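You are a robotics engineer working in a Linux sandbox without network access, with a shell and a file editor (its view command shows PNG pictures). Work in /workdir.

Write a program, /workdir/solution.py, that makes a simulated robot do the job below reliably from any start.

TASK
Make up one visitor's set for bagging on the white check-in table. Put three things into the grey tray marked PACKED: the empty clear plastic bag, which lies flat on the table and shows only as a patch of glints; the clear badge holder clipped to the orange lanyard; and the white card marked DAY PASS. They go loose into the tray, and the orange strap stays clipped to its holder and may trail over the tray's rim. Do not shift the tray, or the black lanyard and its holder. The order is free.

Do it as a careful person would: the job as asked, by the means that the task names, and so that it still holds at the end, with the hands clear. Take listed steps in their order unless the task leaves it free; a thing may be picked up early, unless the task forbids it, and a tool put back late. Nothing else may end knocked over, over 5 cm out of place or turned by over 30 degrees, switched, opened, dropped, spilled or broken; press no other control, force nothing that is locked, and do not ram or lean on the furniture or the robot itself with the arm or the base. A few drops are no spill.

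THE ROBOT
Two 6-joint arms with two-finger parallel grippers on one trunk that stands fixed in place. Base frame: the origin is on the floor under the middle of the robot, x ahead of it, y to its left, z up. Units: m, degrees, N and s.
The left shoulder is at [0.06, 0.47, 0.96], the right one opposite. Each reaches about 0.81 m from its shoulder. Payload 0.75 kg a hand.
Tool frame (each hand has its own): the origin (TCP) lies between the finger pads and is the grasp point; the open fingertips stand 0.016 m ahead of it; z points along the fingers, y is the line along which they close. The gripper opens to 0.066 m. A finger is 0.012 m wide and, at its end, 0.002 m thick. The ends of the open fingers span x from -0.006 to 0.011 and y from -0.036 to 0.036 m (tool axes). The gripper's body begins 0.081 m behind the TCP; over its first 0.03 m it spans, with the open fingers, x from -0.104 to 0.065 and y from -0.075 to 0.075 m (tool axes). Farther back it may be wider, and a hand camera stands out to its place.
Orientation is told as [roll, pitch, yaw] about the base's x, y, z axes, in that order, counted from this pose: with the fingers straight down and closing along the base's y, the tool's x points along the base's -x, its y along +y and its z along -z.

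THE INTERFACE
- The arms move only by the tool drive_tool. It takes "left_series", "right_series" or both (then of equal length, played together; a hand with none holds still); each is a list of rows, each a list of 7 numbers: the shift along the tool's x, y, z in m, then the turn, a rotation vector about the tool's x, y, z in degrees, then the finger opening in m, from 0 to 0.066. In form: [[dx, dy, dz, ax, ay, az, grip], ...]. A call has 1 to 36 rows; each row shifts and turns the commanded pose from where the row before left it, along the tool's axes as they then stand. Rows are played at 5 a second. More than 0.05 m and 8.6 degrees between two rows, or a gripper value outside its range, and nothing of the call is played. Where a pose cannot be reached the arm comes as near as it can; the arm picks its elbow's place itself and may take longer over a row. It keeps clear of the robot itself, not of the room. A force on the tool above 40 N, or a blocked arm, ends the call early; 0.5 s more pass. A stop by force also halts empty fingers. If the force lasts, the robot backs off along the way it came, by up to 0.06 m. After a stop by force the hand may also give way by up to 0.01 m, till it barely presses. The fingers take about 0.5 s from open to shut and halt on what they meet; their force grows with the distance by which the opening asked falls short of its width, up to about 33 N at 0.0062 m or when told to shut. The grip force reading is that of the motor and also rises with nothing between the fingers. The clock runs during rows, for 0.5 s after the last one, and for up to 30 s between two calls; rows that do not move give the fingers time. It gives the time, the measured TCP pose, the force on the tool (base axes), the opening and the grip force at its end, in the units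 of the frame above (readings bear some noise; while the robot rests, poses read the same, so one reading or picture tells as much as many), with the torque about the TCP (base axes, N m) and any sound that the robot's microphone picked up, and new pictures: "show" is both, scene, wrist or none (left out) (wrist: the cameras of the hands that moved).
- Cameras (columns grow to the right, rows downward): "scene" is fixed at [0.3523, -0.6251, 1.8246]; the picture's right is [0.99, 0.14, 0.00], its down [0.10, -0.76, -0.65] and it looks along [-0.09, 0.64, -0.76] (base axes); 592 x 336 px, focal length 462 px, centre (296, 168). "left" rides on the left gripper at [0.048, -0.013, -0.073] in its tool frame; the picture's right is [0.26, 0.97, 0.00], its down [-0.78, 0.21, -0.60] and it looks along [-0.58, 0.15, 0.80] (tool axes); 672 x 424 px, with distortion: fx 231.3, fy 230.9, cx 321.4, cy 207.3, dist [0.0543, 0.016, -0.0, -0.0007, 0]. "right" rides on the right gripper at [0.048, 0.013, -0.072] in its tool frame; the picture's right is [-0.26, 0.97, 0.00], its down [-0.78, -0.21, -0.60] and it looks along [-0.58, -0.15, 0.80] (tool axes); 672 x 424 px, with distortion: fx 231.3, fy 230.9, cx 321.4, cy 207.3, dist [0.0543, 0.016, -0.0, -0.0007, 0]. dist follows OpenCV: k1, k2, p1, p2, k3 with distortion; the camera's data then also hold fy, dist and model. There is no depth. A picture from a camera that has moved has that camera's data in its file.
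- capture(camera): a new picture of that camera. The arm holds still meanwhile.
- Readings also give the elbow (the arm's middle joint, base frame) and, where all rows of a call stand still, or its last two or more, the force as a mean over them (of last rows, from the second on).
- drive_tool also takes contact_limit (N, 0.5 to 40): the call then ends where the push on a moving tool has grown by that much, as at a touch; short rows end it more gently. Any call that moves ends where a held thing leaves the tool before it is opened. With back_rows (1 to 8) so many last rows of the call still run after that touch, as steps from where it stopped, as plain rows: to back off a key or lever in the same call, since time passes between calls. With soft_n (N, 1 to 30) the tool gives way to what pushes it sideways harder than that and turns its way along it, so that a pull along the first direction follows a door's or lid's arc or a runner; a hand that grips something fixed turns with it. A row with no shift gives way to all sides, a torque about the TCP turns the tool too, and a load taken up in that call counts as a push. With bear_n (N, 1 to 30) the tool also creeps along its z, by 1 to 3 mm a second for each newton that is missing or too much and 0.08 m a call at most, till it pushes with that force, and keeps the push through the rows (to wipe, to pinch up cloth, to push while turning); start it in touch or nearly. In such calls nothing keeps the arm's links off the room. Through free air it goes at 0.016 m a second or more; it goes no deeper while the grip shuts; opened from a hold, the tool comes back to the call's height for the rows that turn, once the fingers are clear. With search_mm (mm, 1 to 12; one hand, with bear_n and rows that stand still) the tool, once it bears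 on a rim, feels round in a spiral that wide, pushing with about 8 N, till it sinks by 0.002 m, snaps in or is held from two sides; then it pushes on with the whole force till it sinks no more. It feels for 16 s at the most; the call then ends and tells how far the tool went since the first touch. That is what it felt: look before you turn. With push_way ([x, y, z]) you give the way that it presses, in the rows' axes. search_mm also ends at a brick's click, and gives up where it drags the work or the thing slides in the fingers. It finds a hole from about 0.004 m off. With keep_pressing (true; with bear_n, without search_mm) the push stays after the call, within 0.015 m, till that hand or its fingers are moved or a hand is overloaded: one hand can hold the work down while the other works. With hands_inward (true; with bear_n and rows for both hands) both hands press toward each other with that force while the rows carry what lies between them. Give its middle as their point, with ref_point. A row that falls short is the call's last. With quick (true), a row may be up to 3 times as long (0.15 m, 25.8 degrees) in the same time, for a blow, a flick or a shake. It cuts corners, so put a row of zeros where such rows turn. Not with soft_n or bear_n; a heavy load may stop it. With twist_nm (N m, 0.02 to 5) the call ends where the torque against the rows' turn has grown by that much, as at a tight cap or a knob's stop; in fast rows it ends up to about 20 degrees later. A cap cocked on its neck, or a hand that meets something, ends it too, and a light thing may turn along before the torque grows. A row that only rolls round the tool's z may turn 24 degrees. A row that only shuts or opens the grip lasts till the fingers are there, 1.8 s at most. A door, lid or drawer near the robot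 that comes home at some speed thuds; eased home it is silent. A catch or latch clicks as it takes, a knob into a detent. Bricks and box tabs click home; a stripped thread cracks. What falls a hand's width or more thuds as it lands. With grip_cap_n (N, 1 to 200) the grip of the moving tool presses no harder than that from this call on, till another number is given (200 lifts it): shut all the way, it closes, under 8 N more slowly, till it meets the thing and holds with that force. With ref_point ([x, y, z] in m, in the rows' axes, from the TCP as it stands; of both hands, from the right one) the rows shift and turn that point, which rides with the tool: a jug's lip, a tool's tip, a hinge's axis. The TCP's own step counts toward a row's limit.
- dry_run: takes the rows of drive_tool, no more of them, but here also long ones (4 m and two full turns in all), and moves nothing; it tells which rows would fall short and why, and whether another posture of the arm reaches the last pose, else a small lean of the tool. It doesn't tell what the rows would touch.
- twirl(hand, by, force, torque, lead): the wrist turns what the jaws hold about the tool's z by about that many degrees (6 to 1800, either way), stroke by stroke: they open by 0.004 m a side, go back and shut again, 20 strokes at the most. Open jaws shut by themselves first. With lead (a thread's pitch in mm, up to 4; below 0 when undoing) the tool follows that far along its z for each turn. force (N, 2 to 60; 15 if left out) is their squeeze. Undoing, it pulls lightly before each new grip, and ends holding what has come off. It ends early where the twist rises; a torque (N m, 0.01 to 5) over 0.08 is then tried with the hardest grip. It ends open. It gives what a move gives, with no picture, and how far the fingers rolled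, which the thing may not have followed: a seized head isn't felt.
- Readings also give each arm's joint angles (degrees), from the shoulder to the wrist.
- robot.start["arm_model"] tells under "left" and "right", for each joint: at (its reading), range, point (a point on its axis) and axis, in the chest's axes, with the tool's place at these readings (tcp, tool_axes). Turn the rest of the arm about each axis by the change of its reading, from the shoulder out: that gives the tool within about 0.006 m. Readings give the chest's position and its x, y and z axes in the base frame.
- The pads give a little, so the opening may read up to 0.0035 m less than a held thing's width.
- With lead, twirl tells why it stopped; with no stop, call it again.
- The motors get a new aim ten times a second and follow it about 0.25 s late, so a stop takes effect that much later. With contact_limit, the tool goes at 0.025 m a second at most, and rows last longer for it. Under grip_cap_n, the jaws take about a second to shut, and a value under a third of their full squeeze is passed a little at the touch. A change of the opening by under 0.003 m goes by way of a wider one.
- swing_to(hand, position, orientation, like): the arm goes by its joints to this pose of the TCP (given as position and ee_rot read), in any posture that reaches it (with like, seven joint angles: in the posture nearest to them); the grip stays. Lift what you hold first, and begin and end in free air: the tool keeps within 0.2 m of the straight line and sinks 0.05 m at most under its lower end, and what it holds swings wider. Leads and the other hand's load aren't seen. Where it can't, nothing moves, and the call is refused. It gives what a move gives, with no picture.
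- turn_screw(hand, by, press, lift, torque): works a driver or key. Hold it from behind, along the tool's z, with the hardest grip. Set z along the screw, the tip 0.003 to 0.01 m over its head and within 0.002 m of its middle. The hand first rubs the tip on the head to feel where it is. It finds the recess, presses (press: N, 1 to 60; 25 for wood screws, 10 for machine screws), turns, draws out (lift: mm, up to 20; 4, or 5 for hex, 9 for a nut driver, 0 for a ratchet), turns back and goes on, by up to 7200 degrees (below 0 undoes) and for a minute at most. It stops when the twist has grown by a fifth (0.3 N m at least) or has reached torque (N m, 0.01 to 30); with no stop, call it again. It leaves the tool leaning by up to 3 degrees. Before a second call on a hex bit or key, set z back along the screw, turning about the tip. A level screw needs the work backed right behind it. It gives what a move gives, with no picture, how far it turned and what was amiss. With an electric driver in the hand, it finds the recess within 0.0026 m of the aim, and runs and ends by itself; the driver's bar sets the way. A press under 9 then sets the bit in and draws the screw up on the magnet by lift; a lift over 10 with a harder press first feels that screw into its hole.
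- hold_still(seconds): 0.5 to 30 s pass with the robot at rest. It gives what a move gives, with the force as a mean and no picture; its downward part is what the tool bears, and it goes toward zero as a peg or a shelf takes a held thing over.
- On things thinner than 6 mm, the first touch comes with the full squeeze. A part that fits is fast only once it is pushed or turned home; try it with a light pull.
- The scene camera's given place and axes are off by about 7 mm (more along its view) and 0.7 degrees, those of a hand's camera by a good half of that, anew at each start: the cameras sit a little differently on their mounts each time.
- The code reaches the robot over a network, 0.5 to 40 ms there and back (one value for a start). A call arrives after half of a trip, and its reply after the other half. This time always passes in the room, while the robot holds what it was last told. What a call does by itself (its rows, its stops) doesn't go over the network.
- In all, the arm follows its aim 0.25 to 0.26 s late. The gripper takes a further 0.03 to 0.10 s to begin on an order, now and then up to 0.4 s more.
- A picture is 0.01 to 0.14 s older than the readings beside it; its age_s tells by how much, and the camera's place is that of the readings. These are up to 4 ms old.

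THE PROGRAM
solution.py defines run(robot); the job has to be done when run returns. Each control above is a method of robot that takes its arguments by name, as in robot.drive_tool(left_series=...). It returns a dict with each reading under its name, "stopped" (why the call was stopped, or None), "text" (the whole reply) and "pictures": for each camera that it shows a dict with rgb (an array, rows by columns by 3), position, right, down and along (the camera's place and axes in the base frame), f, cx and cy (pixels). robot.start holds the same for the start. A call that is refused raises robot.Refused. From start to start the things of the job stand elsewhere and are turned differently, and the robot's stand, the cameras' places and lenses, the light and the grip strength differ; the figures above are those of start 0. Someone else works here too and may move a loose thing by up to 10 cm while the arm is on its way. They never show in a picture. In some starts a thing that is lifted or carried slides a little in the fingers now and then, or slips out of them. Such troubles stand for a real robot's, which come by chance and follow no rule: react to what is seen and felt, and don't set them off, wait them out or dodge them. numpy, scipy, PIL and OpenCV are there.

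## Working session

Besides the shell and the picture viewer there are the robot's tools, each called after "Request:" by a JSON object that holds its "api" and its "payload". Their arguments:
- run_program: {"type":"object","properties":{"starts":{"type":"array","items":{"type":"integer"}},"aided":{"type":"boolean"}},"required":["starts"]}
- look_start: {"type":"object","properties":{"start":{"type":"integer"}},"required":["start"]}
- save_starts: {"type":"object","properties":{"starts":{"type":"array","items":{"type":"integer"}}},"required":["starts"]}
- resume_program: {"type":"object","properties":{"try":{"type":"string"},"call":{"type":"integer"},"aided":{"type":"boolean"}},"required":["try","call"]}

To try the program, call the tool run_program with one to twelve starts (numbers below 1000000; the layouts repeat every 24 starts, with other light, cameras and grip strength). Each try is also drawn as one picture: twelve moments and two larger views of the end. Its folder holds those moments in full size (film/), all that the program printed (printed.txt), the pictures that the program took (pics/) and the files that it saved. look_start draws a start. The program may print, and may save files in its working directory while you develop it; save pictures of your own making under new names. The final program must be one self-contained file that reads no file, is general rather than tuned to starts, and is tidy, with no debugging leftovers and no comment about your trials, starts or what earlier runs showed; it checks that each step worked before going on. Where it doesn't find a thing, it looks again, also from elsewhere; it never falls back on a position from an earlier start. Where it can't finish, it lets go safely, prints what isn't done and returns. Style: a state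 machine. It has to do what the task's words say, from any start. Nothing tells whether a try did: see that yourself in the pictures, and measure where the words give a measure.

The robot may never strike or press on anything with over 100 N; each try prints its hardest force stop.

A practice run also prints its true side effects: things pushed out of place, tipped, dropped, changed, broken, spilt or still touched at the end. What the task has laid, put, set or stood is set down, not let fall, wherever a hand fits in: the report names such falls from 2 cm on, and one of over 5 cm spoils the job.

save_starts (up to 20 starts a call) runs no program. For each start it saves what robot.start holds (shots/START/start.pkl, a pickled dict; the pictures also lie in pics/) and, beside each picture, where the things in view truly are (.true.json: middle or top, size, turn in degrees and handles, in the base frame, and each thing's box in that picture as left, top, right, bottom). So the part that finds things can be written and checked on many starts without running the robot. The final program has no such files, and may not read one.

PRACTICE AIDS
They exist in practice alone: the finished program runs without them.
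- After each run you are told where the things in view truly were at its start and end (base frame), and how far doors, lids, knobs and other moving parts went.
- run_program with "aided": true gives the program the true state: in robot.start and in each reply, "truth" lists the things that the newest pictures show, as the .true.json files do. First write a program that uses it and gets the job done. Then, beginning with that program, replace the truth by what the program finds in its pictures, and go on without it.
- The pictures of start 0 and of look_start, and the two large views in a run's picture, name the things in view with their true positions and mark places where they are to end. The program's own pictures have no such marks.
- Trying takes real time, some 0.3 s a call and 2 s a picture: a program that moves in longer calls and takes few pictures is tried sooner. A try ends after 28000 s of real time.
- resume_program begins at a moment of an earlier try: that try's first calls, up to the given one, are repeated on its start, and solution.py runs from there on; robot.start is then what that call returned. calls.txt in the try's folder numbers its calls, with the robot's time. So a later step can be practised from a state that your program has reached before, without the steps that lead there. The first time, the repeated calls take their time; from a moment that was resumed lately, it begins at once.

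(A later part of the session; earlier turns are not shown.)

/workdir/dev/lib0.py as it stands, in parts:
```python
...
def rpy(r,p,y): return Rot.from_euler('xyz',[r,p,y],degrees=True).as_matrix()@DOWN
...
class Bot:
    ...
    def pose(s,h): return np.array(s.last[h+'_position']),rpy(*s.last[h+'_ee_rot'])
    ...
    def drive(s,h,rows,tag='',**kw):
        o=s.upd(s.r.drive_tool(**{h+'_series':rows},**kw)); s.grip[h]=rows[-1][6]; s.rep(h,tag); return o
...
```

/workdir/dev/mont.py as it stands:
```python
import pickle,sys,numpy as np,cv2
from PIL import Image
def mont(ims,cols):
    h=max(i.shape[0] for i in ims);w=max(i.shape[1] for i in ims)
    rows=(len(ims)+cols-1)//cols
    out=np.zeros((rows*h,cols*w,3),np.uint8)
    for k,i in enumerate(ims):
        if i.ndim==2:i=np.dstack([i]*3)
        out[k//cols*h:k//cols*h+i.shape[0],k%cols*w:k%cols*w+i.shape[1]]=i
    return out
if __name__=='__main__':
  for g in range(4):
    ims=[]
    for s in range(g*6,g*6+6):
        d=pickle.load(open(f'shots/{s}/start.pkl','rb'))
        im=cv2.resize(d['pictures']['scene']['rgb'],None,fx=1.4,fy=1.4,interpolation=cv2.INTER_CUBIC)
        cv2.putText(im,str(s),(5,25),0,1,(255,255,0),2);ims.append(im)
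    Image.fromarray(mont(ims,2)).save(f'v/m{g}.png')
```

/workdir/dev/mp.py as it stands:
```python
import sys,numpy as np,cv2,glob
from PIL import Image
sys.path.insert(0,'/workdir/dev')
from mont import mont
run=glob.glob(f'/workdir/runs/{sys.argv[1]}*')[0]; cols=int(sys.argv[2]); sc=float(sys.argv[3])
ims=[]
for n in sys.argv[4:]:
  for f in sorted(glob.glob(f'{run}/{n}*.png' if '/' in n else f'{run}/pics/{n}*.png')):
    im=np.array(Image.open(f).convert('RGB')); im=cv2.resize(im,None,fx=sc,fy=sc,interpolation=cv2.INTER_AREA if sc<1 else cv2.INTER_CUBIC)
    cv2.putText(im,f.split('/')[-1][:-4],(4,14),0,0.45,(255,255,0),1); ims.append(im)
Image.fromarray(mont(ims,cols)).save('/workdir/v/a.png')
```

View /workdir/v/a.png

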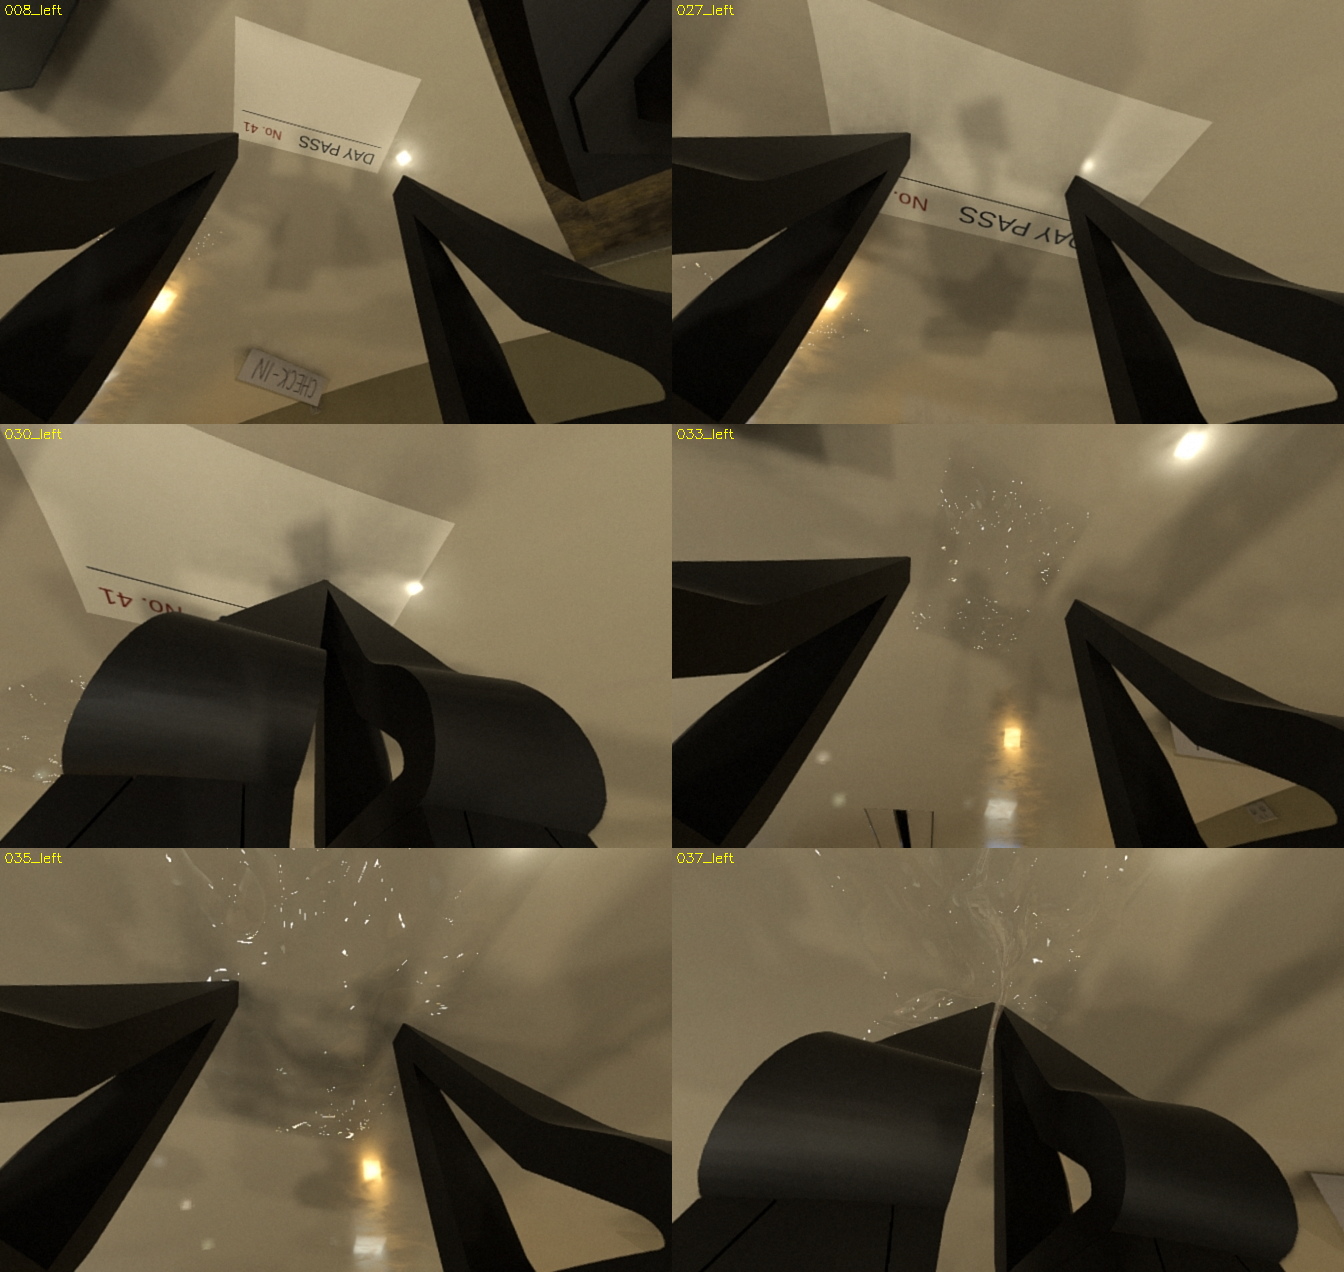

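```bash
cd /workdir; cat > dev/camerr.py <<'E'
import json,pickle,numpy as np,cv2
from scipy.spatial.transform import Rotation as Rot
from scipy.optimize import least_squares
np.set_printoptions(precision=2,suppress=True,linewidth=200)
def proj(p,P,dr=(0,0,0),dt=(0,0,0)):
    R=np.array([p['right'],p['down'],p['along']]).T
    R=Rot.from_rotvec(dr).as_matrix()@R
    q=(P-p['position']-dt)@R
    x,y=q[:,0]/q[:,2],q[:,1]/q[:,2]
    if 'dist' in p:
        k1,k2,p1,p2,k3=p['dist'];r2=x*x+y*y;k=1+k1*r2+k2*r2*r2
        x,y=x*k+2*p1*x*y+p2*(r2+2*x*x),y*k+p1*(r2+2*y*y)+2*p2*x*y
    return np.c_[p['f']*x+p['cx'],p.get('fy',p['f'])*y+p['cy']]
def pts(t):
    if 'size' in t:
        s=np.array(t['size'])/2;R=Rot.from_euler('z',t['yaw'],degrees=True).as_matrix()
        return np.array([[a,b,c] for a in(-1,1) for b in(-1,1) for c in(-1,1)])*s@R.T+t['centre']
    if t['name']=='plastic bag': return np.array(t['own_corners'])
if __name__=='__main__':
  for s in range(0,40,2):
    d=pickle.load(open(f'shots/{s}/start.pkl','rb'));out=[]
    for c in['scene','left']:
        p=d['pictures'][c];th=json.load(open(f'shots/{s}/pics/000_{c}.true.json'))['things'];H,W=p['rgb'].shape[:2]
        def res(v):
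            r=[]
            for t in th:
                P=pts(t)
                if P is None or 'box' not in t:continue
                b=t['box']
                if b[0]<=0 or b[1]<=0 or b[2]>=W-1 or b[3]>=H-1: continue
                u=proj(p,P,v[:3],v[3:]);r+=list(np.r_[u.min(0),u.max(0)]-b)
            return np.r_[r,v[3:]/0.01,v[:3]/0.1]
        r=least_squares(res,np.zeros(6));n=len(r.fun)-6
        out.append(f"{c} n={n} e0={np.abs(res(np.zeros(6))[:n]).mean() if n else 0:.1f} e={np.abs(r.fun[:n]).mean() if n else 0:.1f} {np.degrees(r.x[:3])} {(r.x[3:]*1000).round()}")
    print(s,*out,d['pictures']['left']['f'],d['pictures']['left']['cx'])
E
python dev/camerr.py
cat > dev/plate.py <<'E'
import sys;sys.path.insert(0,'dev')
from camerr import *
def ray(p,u):
    R=np.array([p['right'],p['down'],p['along']]).T;d=R@[(u[0]-p['cx'])/p['f'],(u[1]-p['cy'])/p['f'],1];return p['position'],d/np.linalg.norm(d)
def tri(obs):
    A=0;b=0
    for s,u in obs:
        p=pickle.load(open(f'shots/{s}/start.pkl','rb'))['pictures']['scene']
        u=(np.array(u)-[829*(s%2),470*(s%6//2)])/1.4
        o,d=ray(p,u);M=np.eye(3)-np.outer(d,d);A=A+M;b=b+M@o
    return np.linalg.solve(A,b)
np.set_printoptions(precision=3)
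print('plate front left',tri([(0,(415,106)),(3,(1507,896)),(6,(674,322)),(8,(710,915)),(9,(1467,720)),(12,(657,150)),(19,(1506,143))]))
print('plate front right',tri([(7,(975,397)),(9,(999,737)),(12,(76,362)),(13,(877,422)),(19,(912,307))]))
print('pole',tri([(0,(165,295)),(9,(1233,660)),(12,(334,123)),(19,(1183,98)),(10,(420,1068))]))
print('table left',tri([(9,(1565,734)),(12,(757,138)),(19,(1606,131)),(7,(1484,191))][1:3]),'right',tri([(12,(130,377)),(13,(942,394)),(19,(961,317)),(8,(281,607)),(17,(1037,1215))]))
E
python dev/plate.py
```

```text
0 scene n=16 e0=2.1 e=0.7 [-0.07  0.52  0.28] [ 3.  3. -2.] left n=8 e0=1.9 e=1.7 [-0.2   0.08 -0.17] [ 1.  3. -4.] 231.3 321.4
2 scene n=16 e0=2.7 e=1.3 [0.42 0.44 0.59] [ 12. -18.  -1.] left n=8 e0=4.2 e=0.8 [ 0.36 -0.14 -0.56] [-8.  6. -7.] 231.3 321.4
4 scene n=16 e0=4.2 e=0.5 [ 0.25 -0.54 -0.13] [ 5. -3. -2.] left n=8 e0=8.9 e=1.2 [-3.38 -2.14 -1.24] [-12.   3.  -4.] 231.3 321.4
6 scene n=12 e0=1.3 e=0.5 [0.35 0.37 0.6 ] [-2.  0. -4.] left n=12 e0=10.5 e=1.0 [ 0.92 -1.48 -5.61] [ 8.  4. -2.] 231.3 321.4
8 scene n=12 e0=4.3 e=1.2 [-0.56 -0.06 -0.43] [ 4. -9.  2.] left n=8 e0=8.7 e=0.9 [-1.55 -3.08 -1.3 ] [-12.  -6.  -2.] 231.3 321.4
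10 scene n=12 e0=1.6 e=0.4 [ 0.13  0.11 -0.19] [ 1.  3. -3.] left n=8 e0=7.6 e=3.0 [ 3.73  2.25 -2.53] [  2. -24.  -4.] 231.3 321.4
12 scene n=16 e0=3.7 e=0.6 [0.1  0.89 0.12] [ -2.   6. -16.] left n=8 e0=6.5 e=0.6 [ 2.28 -3.87  2.3 ] [-10. -12. -11.] 231.3 321.4
14 scene n=12 e0=2.0 e=0.3 [ 0.32  0.01 -0.04] [3. 3. 3.] left n=8 e0=11.4 e=0.9 [ 2.67 -5.28 -3.61] [-10.  -3. -18.] 231.3 321.4
16 scene n=16 e0=3.9 e=1.1 [0.48 0.43 0.79] [ 2.  1. -8.] left n=12 e0=6.6 e=2.2 [0.17 3.31 0.39] [ 5. -2.  8.] 231.3 321.4
18 scene n=16 e0=4.5 e=0.9 [0.87 0.18 0.36] [ 5.  5. -7.] left n=8 e0=8.5 e=1.2 [ 2.05 -0.13 -4.79] [ -5.  -9. -12.] 231.3 321.4
20 scene n=16 e0=4.6 e=0.6 [-0.04 -0.61  0.84] [ 4.  4. 11.] left n=8 e0=6.7 e=1.7 [4.84 0.71 0.3 ] [  4. -21.  12.] 231.3 321.4
22 scene n=16 e0=5.3 e=2.8 [-0.22 -0.44  0.57] [16. 17.  0.] left n=8 e0=8.3 e=0.5 [-1.58  0.51 -0.03] [-11.  -2.  -5.] 231.3 321.4
24 scene n=12 e0=1.3 e=0.6 [ 0.54 -0.07  0.31] [-1. -2. -1.] left n=8 e0=2.7 e=1.0 [-1.14  0.17  0.75] [-0. -2.  2.] 231.3 321.4
26 scene n=16 e0=3.3 e=0.9 [ 0.11  0.87 -0.27] [ -2.   4. -14.] left n=8 e0=5.1 e=1.7 [ 4.58 -3.07 -1.72] [ -8. -12. -14.] 231.3 321.4
28 scene n=16 e0=2.4 e=1.0 [0.37 0.01 0.24] [ 4.  5. -1.] left n=8 e0=6.9 e=0.5 [-2.89 -1.42 -1.12] [-12.   4.  -1.] 231.3 321.4
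30 scene n=12 e0=1.9 e=0.5 [0.39 0.11 0.86] [3. 2. 4.] left n=12 e0=10.7 e=1.5 [ 1.52 -0.52 -5.35] [ 1. -3. -0.] 231.3 321.4
32 scene n=12 e0=4.0 e=0.9 [ 0.12 -0.66 -0.08] [ 6. -7.  4.] left n=8 e0=7.0 e=0.5 [-1.07 -2.27 -0.78] [-4. -7. -7.] 231.3 321.4
34 scene n=12 e0=1.7 e=0.2 [-0.5  -0.2  -0.68] [-1. -2. -2.] left n=8 e0=5.8 e=1.2 [-0.77  0.2  -1.78] [ -7.   4. -11.] 231.3 321.4
36 scene n=12 e0=3.6 e=0.6 [ 0.25  0.55 -0.47] [1. 2. 2.] left n=8 e0=8.1 e=0.7 [ 1.16 -3.31  3.  ] [-2. -7. -3.] 231.3 321.4
38 scene n=16 e0=1.7 e=1.0 [0.   0.81 0.42] [12. 10.  5.] left n=8 e0=12.7 e=0.8 [ 1.05 -4.51 -3.62] [-7.  3. -7.] 231.3 321.4
plate front left [0.177 0.592 0.842]
plate front right [ 0.2   -0.603  0.844]
pole [-0.195 -0.012  0.833]
table left [0.393 0.555 1.062] right [ 0.297 -0.499  0.924]
```

```bash
cd /workdir; cat >> dev/lib0.py <<'E'
class Kin:
    def __init__(s,start,h):
        m=start['arm_model'][h];i=[0,1,3,4,5,6];c=np.array(start['chest position'])
        s.q0=np.array(m['at'])[i];s.rng=np.array(m['range'])[i];s.pt=np.array(m['point'])[i]+c;s.ax=np.array(m['axis'])[i]
        s.tcp=np.array(m['tcp'])+c;s.R=np.array(m['tool_axes']).T
    def fk(s,q):
        R=np.eye(3);t=np.zeros(3);pts=[];axs=[]
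        for p,a,d in zip(s.pt,s.ax,np.radians(q-s.q0)):
            pts.append(R@p+t);axs.append(R@a)
            Q=Rot.from_rotvec(a*d).as_matrix();t=t+R@(p-Q@p);R=R@Q
        return R@s.tcp+t,R@s.R,np.array(pts),np.array(axs)
    def ik(s,p,R,q):
        q=np.array(q,float)
        for it in range(100):
            pp,RR,pts,axs=s.fk(q)
            e=np.r_[p-pp,0.2*Rot.from_matrix(R@RR.T).as_rotvec()]
            if np.linalg.norm(e)<1e-5:break
            J=np.r_[np.cross(axs,pp-pts).T,0.2*axs.T]
            d=np.linalg.solve(J.T@J+1e-5*np.eye(6),J.T@e);d*=min(1,0.2/np.abs(d).max())
            q=np.clip(q+np.degrees(d),s.rng[:,0],s.rng[:,1])
        return q,np.linalg.norm(e)
    def path(s,q,p,R):
        p0,R0,_,_=s.fk(q);rv=Rot.from_matrix(R0.T@R).as_rotvec();w=0
        for t in np.linspace(0,1,16)[1:]:
            q,e=s.ik(p0+(np.array(p)-p0)*t,R0@Rot.from_rotvec(rv*t).as_matrix(),q);w=max(w,e)
        return q,w
def side(az,dip,up):
    az,dip=np.radians([az,dip]);z=np.array([np.cos(az)*np.cos(dip),np.sin(az)*np.cos(dip),-np.sin(dip)])
    x=up*np.array([-np.sin(az),np.cos(az),0]);return np.array([x,np.cross(z,x),z]).T
def lean(az,l,yaw):
    a=np.radians(az);return Rot.from_rotvec(np.radians(l)*np.array([np.sin(a),-np.cos(a),0])).as_matrix()@rpy(0,0,yaw)
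E
cat > dev/k1.py <<'E'
import sys;sys.path.insert(0,'dev')
from lib0 import *
st=pickle.load(open('shots/0/start.pkl','rb'));K=Kin(st,'left')
for up in(1,-1):
  for p in([.24,.2],[.24,.28],[.29,.35],[.34,.30]):
    for az in(0,25):
        q,w=K.path(K.q0,[p[0]-.02,p[1]-.02,1.06],side(az,15,up));q,w2=K.path(q,[*p,.945],side(az,15,up))
        q2,w3=K.path(q,[.4,.05,1.08],side(-50,50,up))
        print(up,p,az,q.round(),round(w,3),round(w2,3),K.fk(q)[2][4].round(2),q2.round(),round(w3,3))
K=Kin(st,'right')
for up in(1,-1):
  for p in([.24,-.23],[.24,-.13],[.34,-.13]):
    for az in(0,25):
        q,w=K.path(K.q0,[p[0]+.03,p[1],1.1],rpy(0,0,0))
        q,w=K.path(q,[p[0]-.02,p[1],1.06],side(az,15,up));q,w2=K.path(q,[*p,.945],side(az,15,up))
        q2,w3=K.path(q,[.4,.05,1.08],side(50,50,up))
        print(up,p,az,q.round(),round(w,3),round(w2,3),K.fk(q)[2][4].round(2),q2.round(),round(w3,3))
E
python dev/k1.py
cat > dev/e2.py <<'E'
def run(robot):
    b=Bot(robot); b.rep=lambda *a:None
    log=[]
    def shot(h,p,R):
        p0,R0=b.pose(h)
        rows=b.rows(h,p0,R0,np.array(p,float),R,0.066)+[[0,0,0,0,0,0,0.066]]*2
        o=b.drive(h,rows,show='wrist')
        log.append((h,np.array(p),R,o))
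        if 'reach' in o['text'] or o['stopped']: print(len(log),[l for l in o['text'].split('\n') if 'reach' in l],o['stopped'])
    c=np.array(b.truth['day pass']['centre']);t=np.array(b.truth['packed tray']['centre']);t[2]=.94
    m=(c+t)/2
    L='left'
    shot(L,m+[0,0,.22],rpy(0,0,0))
    shot(L,t+[0,0.03,.2],lean(-50,30,-50))
    shot(L,t+[0,0.03,.2],lean(-50,30,0))
    shot(L,t+[0,0.03,.2],lean(-50,30,-110))
    shot(L,t+[0.05,0.1,.22],lean(-30,35,-30))
    shot(L,c+[0.06,0,.14],lean(-20,20,-20))
    shot(L,c+[0,0,.08],rpy(0,0,-60))
    shot(L,c+[0,0,.08],rpy(0,0,0))
    shot(L,c+[0,0,.08],rpy(0,0,60))
    shot(L,c+[0,0,.08],rpy(0,0,120))
    shot(L,c+[0,0,.16],rpy(0,0,0))
    shot(L,c+[0,0,.06],lean(0,30,0))
    shot(L,c+[0,-.03,.08],lean(30,50,30))
    shot(L,c+[0,0,.2],rpy(0,0,0))
    L='right'
    shot(L,[.33,-.2,1.15],rpy(0,0,0))
    shot(L,t+[0,-0.03,.2],lean(50,30,50))
    shot(L,t+[0,-0.03,.2],lean(50,30,0))
    shot(L,t+[0,-0.03,.2],lean(50,30,110))
    shot(L,t+[-.05,-0.1,.25],lean(50,10,50))
    pickle.dump((robot.start,log),open('log.pkl','wb'))
E
cat dev/lib0.py dev/e2.py > solution.py
```

```text
1 [0.24, 0.2] 0 [ 93.   9. 138. -79.  79.  56.] 0.0 0.0 [0.05 0.2  1.  ] [ 51.  10.  82.  -1.  48. -88.] 0.0
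1 [0.24, 0.2] 25 [ 89.  19. 120. -62.  94.  53.] 0.0 0.0 [0.07 0.12 1.  ] [ 51.  10.  82.  -1.  48. -88.] 0.0
1 [0.24, 0.28] 0 [ 94.  -2. 154. -79.  79.  61.] 0.0 0.0 [0.05 0.28 1.  ] [ 51.  10.  82.  -1.  48. -88.] 0.0
1 [0.24, 0.28] 25 [ 89.   9. 137. -62.  90.  60.] 0.0 0.0 [0.07 0.2  1.  ] [ 51.  10.  82.  -1.  48. -88.] 0.0
1 [0.29, 0.35] 0 [ 73. -13. 166. -99.  69.  63.] 0.0 0.0 [0.1  0.35 1.  ] [ 51.  10.  82.  -1.  48. -88.] 0.0
1 [0.29, 0.35] 25 [ 75.   1. 150. -74.  82.  61.] 0.0 0.0 [0.12 0.27 1.  ] [ 51.  10.  82.  -1.  48. -88.] 0.0
1 [0.34, 0.3] 0 [  63.   -2.  154. -107.   64.   62.] 0.0 0.0 [0.15 0.3  1.  ] [ 51.  10.  82.  -1.  48. -88.] 0.0
1 [0.34, 0.3] 25 [ 67.   9. 137. -80.  79.  56.] 0.0 0.0 [0.17 0.22 1.  ] [ 51.  10.  82.  -1.  48. -88.] 0.0
-1 [0.24, 0.2] 0 [ 93.   9. 138. -79.  79. 175.] 0.126 0.213 [0.05 0.2  1.  ] [51. 10. 82. -1. 48. 92.] 0.0
-1 [0.24, 0.2] 25 [ 89.  19. 120. -62.  94. 175.] 0.137 0.203 [0.07 0.12 1.  ] [51. 10. 82. -1. 48. 92.] 0.0
-1 [0.24, 0.28] 0 [ 94.  -2. 154. -79.  79. 175.] 0.126 0.232 [0.05 0.28 1.  ] [51. 10. 82. -1. 48. 92.] 0.0
-1 [0.24, 0.28] 25 [ 89.   9. 137. -62.  90. 175.] 0.15 0.226 [0.07 0.2  1.  ] [51. 10. 82. -1. 48. 92.] 0.0
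-1 [0.29, 0.35] 0 [ 73. -13. 166. -99.  69. 175.] 0.095 0.237 [0.1  0.35 1.  ] [51. 10. 82. -1. 48. 92.] 0.0
-1 [0.29, 0.35] 25 [ 75.   1. 150. -74.  82. 175.] 0.135 0.231 [0.12 0.27 1.  ] [51. 10. 82. -1. 48. 92.] 0.0
-1 [0.34, 0.3] 0 [  63.   -2.  154. -107.   64.  175.] 0.109 0.235 [0.15 0.3  1.  ] [51. 10. 82. -1. 48. 92.] 0.0
-1 [0.34, 0.3] 25 [ 67.   9. 137. -80.  79. 175.] 0.127 0.212 [0.17 0.22 1.  ] [51. 10. 82. -1. 48. 92.] 0.0
1 [0.24, -0.23] 0 [ 93.   5. 144. -80.  79. 175.] 0.128 0.221 [ 0.05 -0.23  1.  ] [ 59.  29.  54.  -6.  58. 100.] 0.0
1 [0.24, -0.23] 25 [  88.   -7.  160. -108.   65.  175.] 0.097 0.24 [ 0.07 -0.31  1.  ] [ 59.  29.  54.  -6.  58. 100.] 0.0
1 [0.24, -0.13] 0 [ 92.  18. 122. -79.  80. 175.] 0.119 0.19 [ 0.05 -0.13  1.  ] [ 59.  29.  54.  -6.  58. 100.] 0.0
1 [0.24, -0.13] 25 [  89.    7.  140. -104.   63.  175.] 0.113 0.218 [ 0.07 -0.21  1.  ] [ 59.  29.  54.  -6.  58. 100.] 0.0
1 [0.34, -0.13] 0 [ 76.  19. 120. -91.  69. 175.] 0.107 0.183 [ 0.15 -0.13  1.  ] [ 59.  29.  54.  -6.  58. 100.] 0.0
1 [0.34, -0.13] 25 [  68.   10.  136. -124.   52.  175.] 0.118 0.231 [ 0.17 -0.21  1.  ] [ 59.  29.  54.  -6.  58. 100.] 0.0
-1 [0.24, -0.23] 0 [ 93.   5. 144. -79.  79.  58.] 0.0 0.0 [ 0.05 -0.23  1.  ] [ 59.  29.  54.  -7.  58. -80.] 0.0
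-1 [0.24, -0.23] 25 [  88.   -7.  160. -108.   65.   64.] 0.0 0.0 [ 0.07 -0.31  1.  ] [ 59.  29.  54.  -7.  58. -80.] 0.0
-1 [0.24, -0.13] 0 [ 92.  18. 122. -79.  80.  50.] 0.0 0.0 [ 0.05 -0.13  1.  ] [ 59.  29.  54.  -7.  58. -80.] 0.0
-1 [0.24, -0.13] 25 [  89.    7.  140. -104.   64.   57.] 0.0 0.0 [ 0.07 -0.21  1.  ] [ 59.  29.  54.  -7.  58. -80.] 0.0
-1 [0.34, -0.13] 0 [ 76.  19. 120. -91.  69.  47.] 0.0 0.0 [ 0.15 -0.13  1.  ] [ 59.  29.  54.  -7.  58. -80.] 0.0
-1 [0.34, -0.13] 25 [  68.   10.  136. -124.   52.   61.] 0.0 0.0 [ 0.17 -0.21  1.  ] [ 59.  29.  54.  -7.  58. -80.] 0.0
```

Request:
{"api": "run_program", "payload": {"starts": [14,12], "aided": true}}

```text
start 14: the program ran to its end; ended at 50 s after 19 calls; force stops 0; side effects: none; picture: runs/004_start14/film.png
truly, at the start (base frame, m): plastic bag middle [0.568, 0.163, 0.941], its own corners [[0.628, 0.097, 0.943], [0.652, 0.194, 0.941], [0.509, 0.229, 0.94], [0.485, 0.132, 0.941]], 100% lying open; packed tray middle [0.395, -0.015, 0.965], turned 89.0 degrees; orange lanyard's badge holder middle [0.282, -0.23, 0.942], turned 180.0 degrees; day pass middle [0.348, 0.355, 0.94], turned -74.0 degrees; swivel ring middle [0.355, -0.22, 0.942], turned to 0.0 degrees (shut 0.0, open 360.0); tape crimp middle [0.373, -0.213, 0.942], turned to -0.6 degrees (shut -170.0, open 170.0); orange lanyard middle [0.388, -0.211, 0.947], its own corners [[0.391, -0.216, 0.941], [0.391, -0.216, 0.943], [0.384, -0.198, 0.943], [0.384, -0.198, 0.941]], 75% lying open; short black lanyard middle [0.591, -0.374, 0.947], its own corners [[0.603, -0.28, 0.944], [0.621, -0.288, 0.946], [0.603, -0.28, 0.946], [0.621, -0.288, 0.944]], 80% lying open; tape crimp middle [0.618, -0.269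, 0.945], turned to -0.3 degrees (shut -170.0, open 170.0); swivel ring middle [0.626, -0.252, 0.945], turned to 0.0 degrees (shut 0.0, open 360.0)
truly, at the end (base frame, m): plastic bag middle [0.568, 0.163, 0.941], its own corners [[0.628, 0.097, 0.943], [0.652, 0.194, 0.941], [0.509, 0.229, 0.94], [0.485, 0.132, 0.941]], 100% lying open; packed tray middle [0.395, -0.015, 0.965], turned 89.0 degrees; orange lanyard's badge holder middle [0.282, -0.23, 0.942], turned 180.0 degrees; day pass middle [0.32, 0.41, 0.94], turned -74.0 degrees; orange lanyard middle [0.388, -0.211, 0.947], its own corners [[0.391, -0.216, 0.941], [0.391, -0.216, 0.943], [0.384, -0.198, 0.943], [0.384, -0.198, 0.941]], 75% lying open; tape crimp middle [0.373, -0.213, 0.942], turned to -0.6 degrees (shut -170.0, open 170.0); swivel ring middle [0.355, -0.22, 0.942], turned to 0.0 degrees (shut 0.0, open 360.0); swivel ring middle [0.626, -0.252, 0.945], turned to 0.0 degrees (shut 0.0, open 360.0); tape crimp middle [0.618, -0.269, 0.945], turned to -0.3 degrees (shut -170.0, open 170.0); snap hook middle [0.635, -0.232, 0.944], turned to 137.5 degrees (shut -75.0, open 143.0); short black lanyard's badge holder middle [0.652, -0.267, 0.942], turned -72.0 degrees; check-in sign middle [0.72, 0.497, 0.961], turned -88.0 degrees; short black lanyard middle [0.591, -0.374, 0.947], its own corners [[0.603, -0.28, 0.944], [0.621, -0.288, 0.946], [0.603, -0.28, 0.946], [0.621, -0.288, 0.944]], 80% lying open
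truly, parts that move: swivel ring turns from 0 (shut) to 360 (open) degrees: 0 at the start, 0 to 0 on the way, 0 at the end; tape crimp turns from -170 (shut) to 170 (open) degrees: -0.6 at the start, -0.6 to -0.6 on the way, -0.6 at the end; tape crimp turns from -170 (shut) to 170 (open) degrees: -0.3 at the start, -0.3 to -0.3 on the way, -0.3 at the end; swivel ring turns from 0 (shut) to 360 (open) degrees: 0 at the start, 0 to 0 on the way, 0 at the end; snap hook turns from -75 (shut) to 143 (open) degrees: 137.5 at the start, 137.5 to 137.5 on the way, 137.5 at the end; swivel ring turns from 0 (shut) to 360 (open) degrees: 0 at the start, 0 to 0 on the way, 0 at the end; tape crimp turns from -170 (shut) to 170 (open) degrees: -0.3 at the start, -0.3 to -0.3 on the way, -0.3 at the end

start 12: the program ran to its end; ended at 42 s after 19 calls; force stops 0; side effects: none; picture: runs/004_start12/film.png
truly, at the start (base frame, m): plastic bag middle [0.618, 0.213, 0.941], its own corners [[0.678, 0.147, 0.943], [0.702, 0.244, 0.941], [0.559, 0.279, 0.94], [0.535, 0.182, 0.941]], 100% lying open; packed tray middle [0.46, 0.04, 0.965], turned -90.0 degrees; orange lanyard's badge holder middle [0.332, -0.18, 0.942], turned 180.0 degrees; day pass middle [0.393, 0.314, 0.94], turned -38.0 degrees; swivel ring middle [0.405, -0.17, 0.942], turned to 0.0 degrees (shut 0.0, open 360.0); tape crimp middle [0.423, -0.163, 0.942], turned to -0.6 degrees (shut -170.0, open 170.0); orange lanyard middle [0.438, -0.161, 0.947], its own corners [[0.441, -0.166, 0.941], [0.441, -0.166, 0.943], [0.434, -0.148, 0.943], [0.434, -0.148, 0.941]], 75% lying open; short black lanyard middle [0.641, -0.324, 0.947], its own corners [[0.653, -0.23, 0.944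], [0.671, -0.238, 0.946], [0.653, -0.23, 0.946], [0.671, -0.238, 0.944]], 80% lying open
truly, at the end (base frame, m): plastic bag middle [0.618, 0.213, 0.941], its own corners [[0.678, 0.147, 0.943], [0.702, 0.244, 0.941], [0.559, 0.279, 0.94], [0.535, 0.182, 0.941]], 100% lying open; packed tray middle [0.46, 0.04, 0.965], turned -90.0 degrees; orange lanyard's badge holder middle [0.332, -0.18, 0.942], turned 180.0 degrees; day pass middle [0.393, 0.314, 0.94], turned -38.0 degrees; orange lanyard middle [0.438, -0.161, 0.947], its own corners [[0.441, -0.166, 0.941], [0.441, -0.166, 0.943], [0.434, -0.148, 0.943], [0.434, -0.148, 0.941]], 75% lying open; snap hook middle [0.685, -0.182, 0.944], turned to 137.5 degrees (shut -75.0, open 143.0); swivel ring middle [0.676, -0.202, 0.945], turned to 0.0 degrees (shut 0.0, open 360.0); tape crimp middle [0.668, -0.219, 0.945], turned to -0.3 degrees (shut -170.0, open 170.0); short black lanyard's badge holder middle [0.702, -0.217, 0.942], turned -72.0 degrees; short black lanyard middle [0.641, -0.324, 0.947], its own corners [[0.653, -0.23, 0.944], [0.671, -0.238, 0.946], [0.653, -0.23, 0.946], [0.671, -0.238, 0.944]], 80% lying open
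truly, parts that move: swivel ring turns from 0 (shut) to 360 (open) degrees: 0 at the start, 0 to 0 on the way, 0 at the end; tape crimp turns from -170 (shut) to 170 (open) degrees: -0.6 at the start, -0.6 to -0.3 on the way, -0.3 at the end; tape crimp turns from -170 (shut) to 170 (open) degrees: -0.6 at the start, -0.6 to -0.6 on the way, -0.6 at the end; tape crimp turns from -170 (shut) to 170 (open) degrees: -0.3 at the start, -0.3 to -0.3 on the way, -0.3 at the end; swivel ring turns from 0 (shut) to 360 (open) degrees: 0 at the start, 0 to 0 on the way, 0 at the end; snap hook turns from -75 (shut) to 143 (open) degrees: 137.5 at the start, 137.5 to 137.5 on the way, 137.5 at the end; swivel ring turns from 0 (shut) to 360 (open) degrees: 0 at the start, 0 to 0 on the way, 0 at the end
1 ['left hand out of reach, approached as far as the arm can: row 6 (row 6: joint 5 at its end (1 is at the shoulder); short by 0.022 m and 0.0 degrees)'] None
16 ['right hand out of reach, approached as far as the arm can: row 7 (row 7: the arm is stretched; short by 0.018 m and 4.0 degrees)'] None
17 ['right hand out of reach, approached as far as the arm can: row 1 (row 1: the arm is stretched; short by 0.012 m and 6.0 degrees)'] None
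18 ['right hand out of reach, approached as far as the arm can: row 1 (row 1: the arm is stretched; short by 0.004 m and 2.0 degrees)'] None
19 ['right hand out of reach, approached as far as the arm can: row 1 (row 1: the arm is stretched; short by 0.02 m and 6.0 degrees)'] None
```

```bash
cd /workdir; ls runs/004_start14; cat runs/004_start14/printed.txt | cut -c1-200; python dev/mp.py 004_start14 4 0.6 00[1-9] 01
```

```text
calls.txt
film
film.png
log.pkl
pics
printed.txt
solution.py
```

View /workdir/v/a.png

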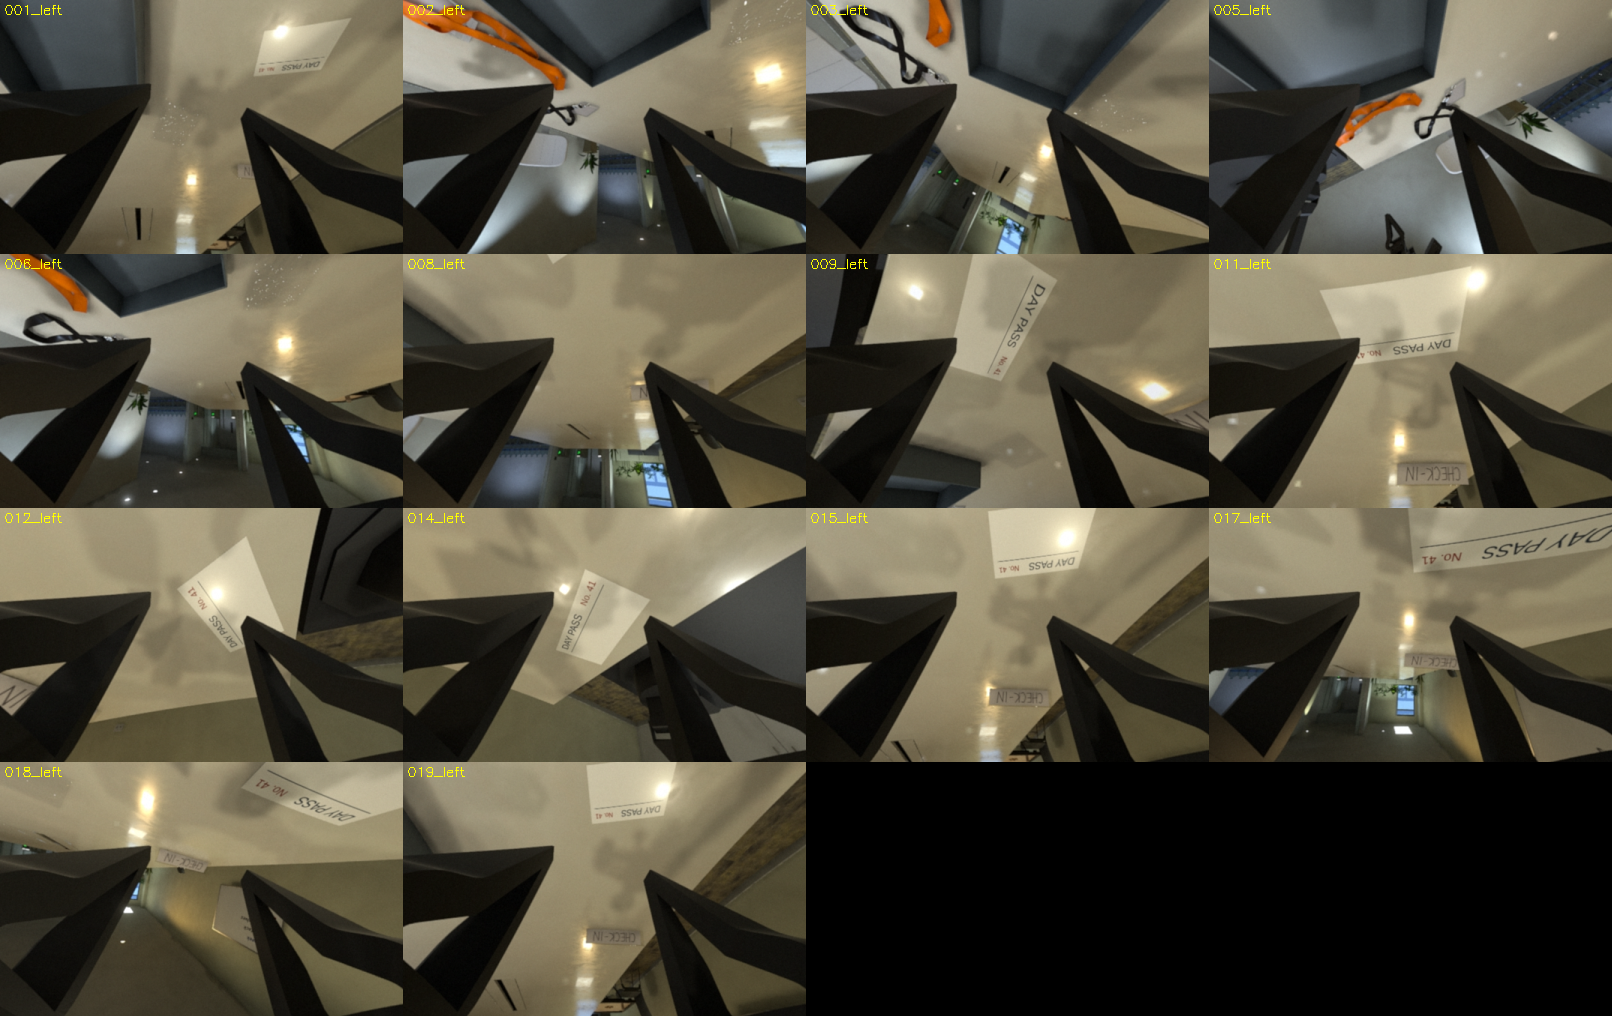

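```bash
cd /workdir; ls runs/004_start14/pics | grep right.png; python - <<'E'
import pickle,numpy as np,cv2,sys
from PIL import Image
sys.path.insert(0,'dev')
from camerr import proj
from mont import mont
ims=[]
def top(p,c,half=(0.2,0.12),res=0.0006):
    xs=np.arange(c[0]-half[0],c[0]+half[0],res);ys=np.arange(c[1]+half[1],c[1]-half[1],-res)
    X,Y=np.meshgrid(xs,ys);u=proj(p,np.c_[X.ravel(),Y.ravel(),np.full(X.size,.942)]).astype(np.float32).reshape(*X.shape,2)
    return cv2.remap(p['rgb'],u[...,0],u[...,1],cv2.INTER_CUBIC)
for s,c in((14,(.37,-.21)),(12,(.42,-.16))):
    st,log=pickle.load(open(f'runs/004_start{s}/log.pkl','rb'))
    p=log[14][3]['pictures']['right'];ims+=[p['rgb'],top(p,c)]
for s,c in((14,(.37,-.21)),(12,(.42,-.16))):
    st,log=pickle.load(open(f'runs/004_start{s}/log.pkl','rb'));ims.append(top(st['pictures']['scene'],c))
Image.fromarray(mont(ims,2)).save('v/a.png')
E
```

```text
000_right.png
021_right.png
022_right.png
024_right.png
025_right.png
027_right.png
```

View /workdir/v/a.png

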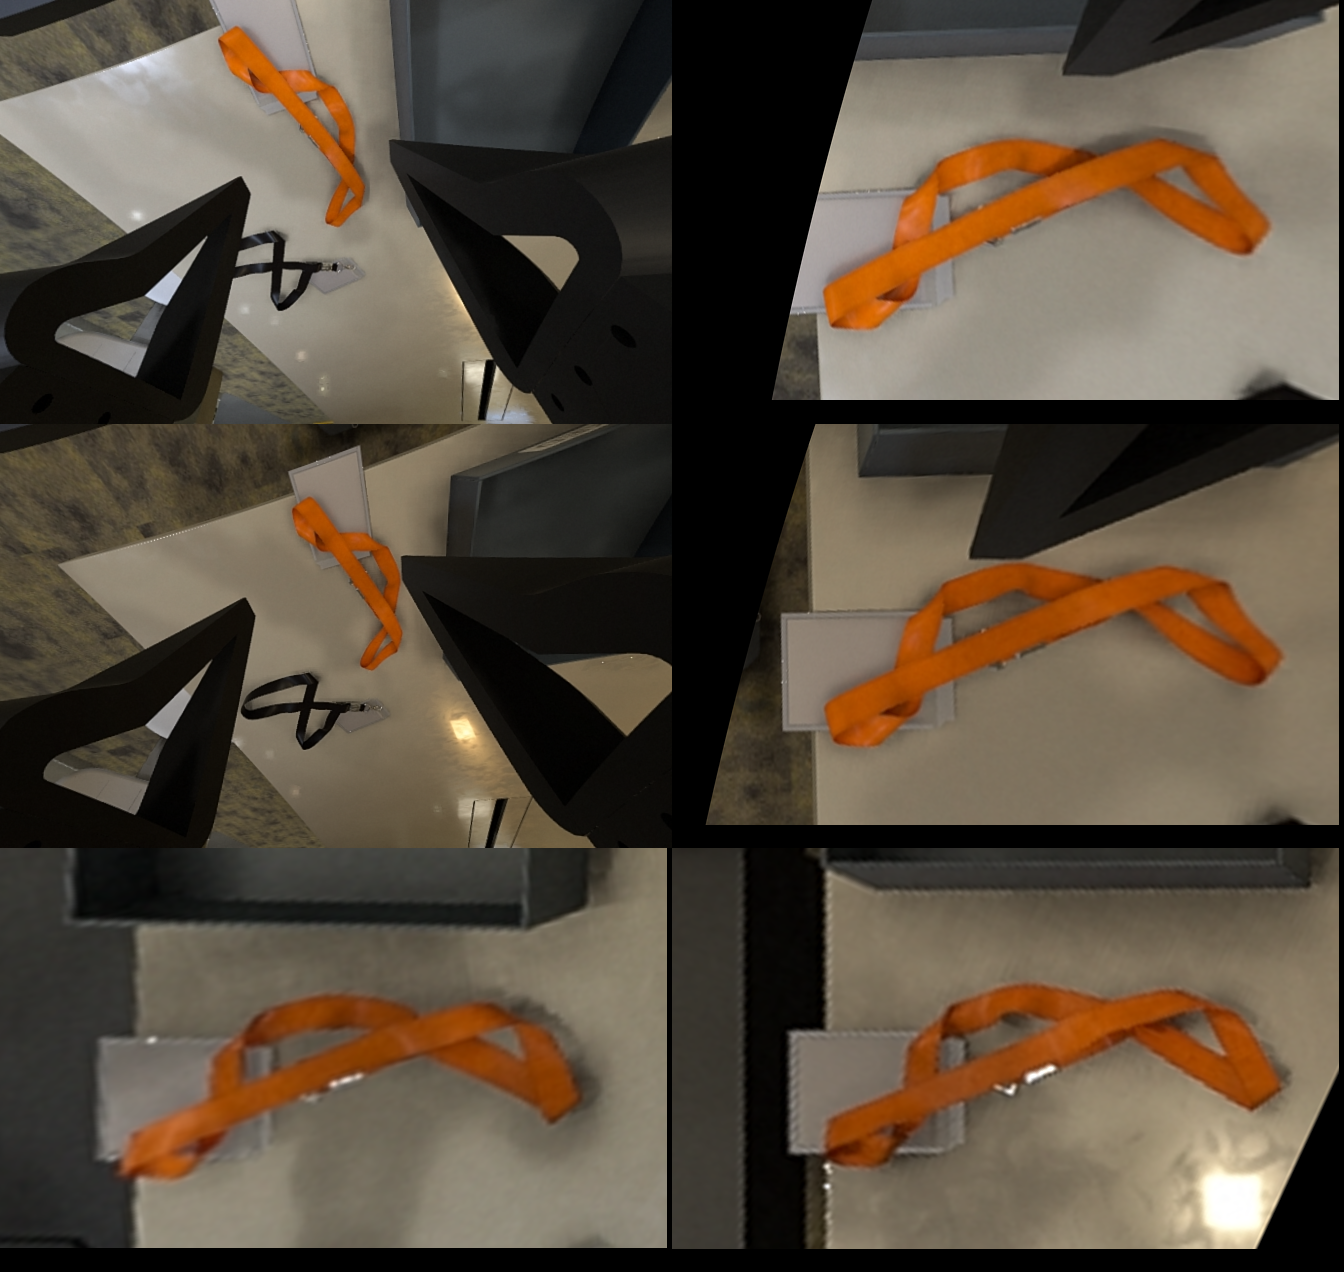

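```bash
cd /workdir; cat > dev/fit1.py <<'E'
import sys;sys.path.insert(0,'dev')
from lib0 import *
from camerr import proj,pts
from scipy.optimize import least_squares
from scipy.ndimage import map_coordinates
np.set_printoptions(precision=1)
def moved(p,dR,org,dt):
    q=dict(p)
    for k in('right','down','along'):q[k]=dR@p[k]
    q['position']=dR@(p['position']-org)+org+dt;return q
for s in(14,12):
    st,log=pickle.load(open(f'runs/004_start{s}/log.pkl','rb'))
    for h in('left','right'):
        K=Kin(st,h);obs=[]
        for hh,_,_,o in log:
            if hh!=h:continue
            p=o['pictures'][h];T=[]
            for t in o['truth']:
                if t['name'] not in('day pass','plastic bag',"orange lanyard's badge holder","short black lanyard's badge holder"):continue
                b=t.get('box')
                if b is None or b[0]<=0 or b[1]<=0 or b[2]>=671 or b[3]>=423: continue
                T.append((pts(t),np.array(b)))
            q=np.array(o[h+'_joint angles'])[[0,1,3,4,5,6]]
            obs.append((p,T,np.array(o[h+'_position']),rpy(*o[h+'_ee_rot']),q,K.fk(q)))
        print(s,h,[len(o[1]) for o in obs])
        if not sum(len(o[1]) for o in obs): print(log[0][3]['truth'][0]);continue
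        for name,mask in(('tool',[1]*6+[0]*6),('joint',[.1]*3+[.3]*3+[1]*6),('both',[1]*12)):
            def res(w):
                v=w*mask;r=[]
                for p,T,pos,R,q,f0 in obs:
                    f1=K.fk(q+v[6:]);dR=f1[1]@f0[1].T@R@Rot.from_rotvec(v[:3],degrees=True).as_matrix()@R.T
                    c=moved(p,dR,pos,f1[0]-f0[0]+R@v[3:6]/1000)
                    for P,b in T:
                        u=proj(c,P);r+=list(np.r_[u.min(0),u.max(0)]-b)
                return np.r_[r,w[:3]/8,w[3:6]/20,w[6:]/6]
            r=least_squares(res,np.zeros(12),loss='soft_l1');print('  ',name,round(np.abs(r.fun[:-12]).mean(),2),r.x*mask)
E
python dev/fit1.py
```

```text
14 left [0, 0, 0, 0, 0, 0, 0, 0, 0, 0, 0, 0, 0, 0]
{'name': 'plastic bag', 'centre': [0.568, 0.163, 0.941], 'corners': [[0.652, 0.194, 0.941], [0.509, 0.229, 0.94], [0.485, 0.132, 0.941], [0.628, 0.097, 0.943]], 'top_z': 0.943, 'own_corners': [[0.628, 0.097, 0.943], [0.652, 0.194, 0.941], [0.509, 0.229, 0.94], [0.485, 0.132, 0.941]], 'lies_open': 1.0}
14 right [0, 0, 0, 0, 0]
{'name': 'plastic bag', 'centre': [0.568, 0.163, 0.941], 'corners': [[0.652, 0.194, 0.941], [0.509, 0.229, 0.94], [0.485, 0.132, 0.941], [0.628, 0.097, 0.943]], 'top_z': 0.943, 'own_corners': [[0.628, 0.097, 0.943], [0.652, 0.194, 0.941], [0.509, 0.229, 0.94], [0.485, 0.132, 0.941]], 'lies_open': 1.0}
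12 left [0, 0, 0, 0, 0, 0, 0, 0, 0, 0, 0, 0, 0, 0]
{'name': 'plastic bag', 'centre': [0.618, 0.213, 0.941], 'corners': [[0.702, 0.244, 0.941], [0.559, 0.279, 0.94], [0.535, 0.182, 0.941], [0.678, 0.147, 0.943]], 'top_z': 0.943, 'own_corners': [[0.678, 0.147, 0.943], [0.702, 0.244, 0.941], [0.559, 0.279, 0.94], [0.535, 0.182, 0.941]], 'lies_open': 1.0}
12 right [0, 0, 0, 0, 0]
{'name': 'plastic bag', 'centre': [0.618, 0.213, 0.941], 'corners': [[0.702, 0.244, 0.941], [0.559, 0.279, 0.94], [0.535, 0.182, 0.941], [0.678, 0.147, 0.943]], 'top_z': 0.943, 'own_corners': [[0.678, 0.147, 0.943], [0.702, 0.244, 0.941], [0.559, 0.279, 0.94], [0.535, 0.182, 0.941]], 'lies_open': 1.0}
```

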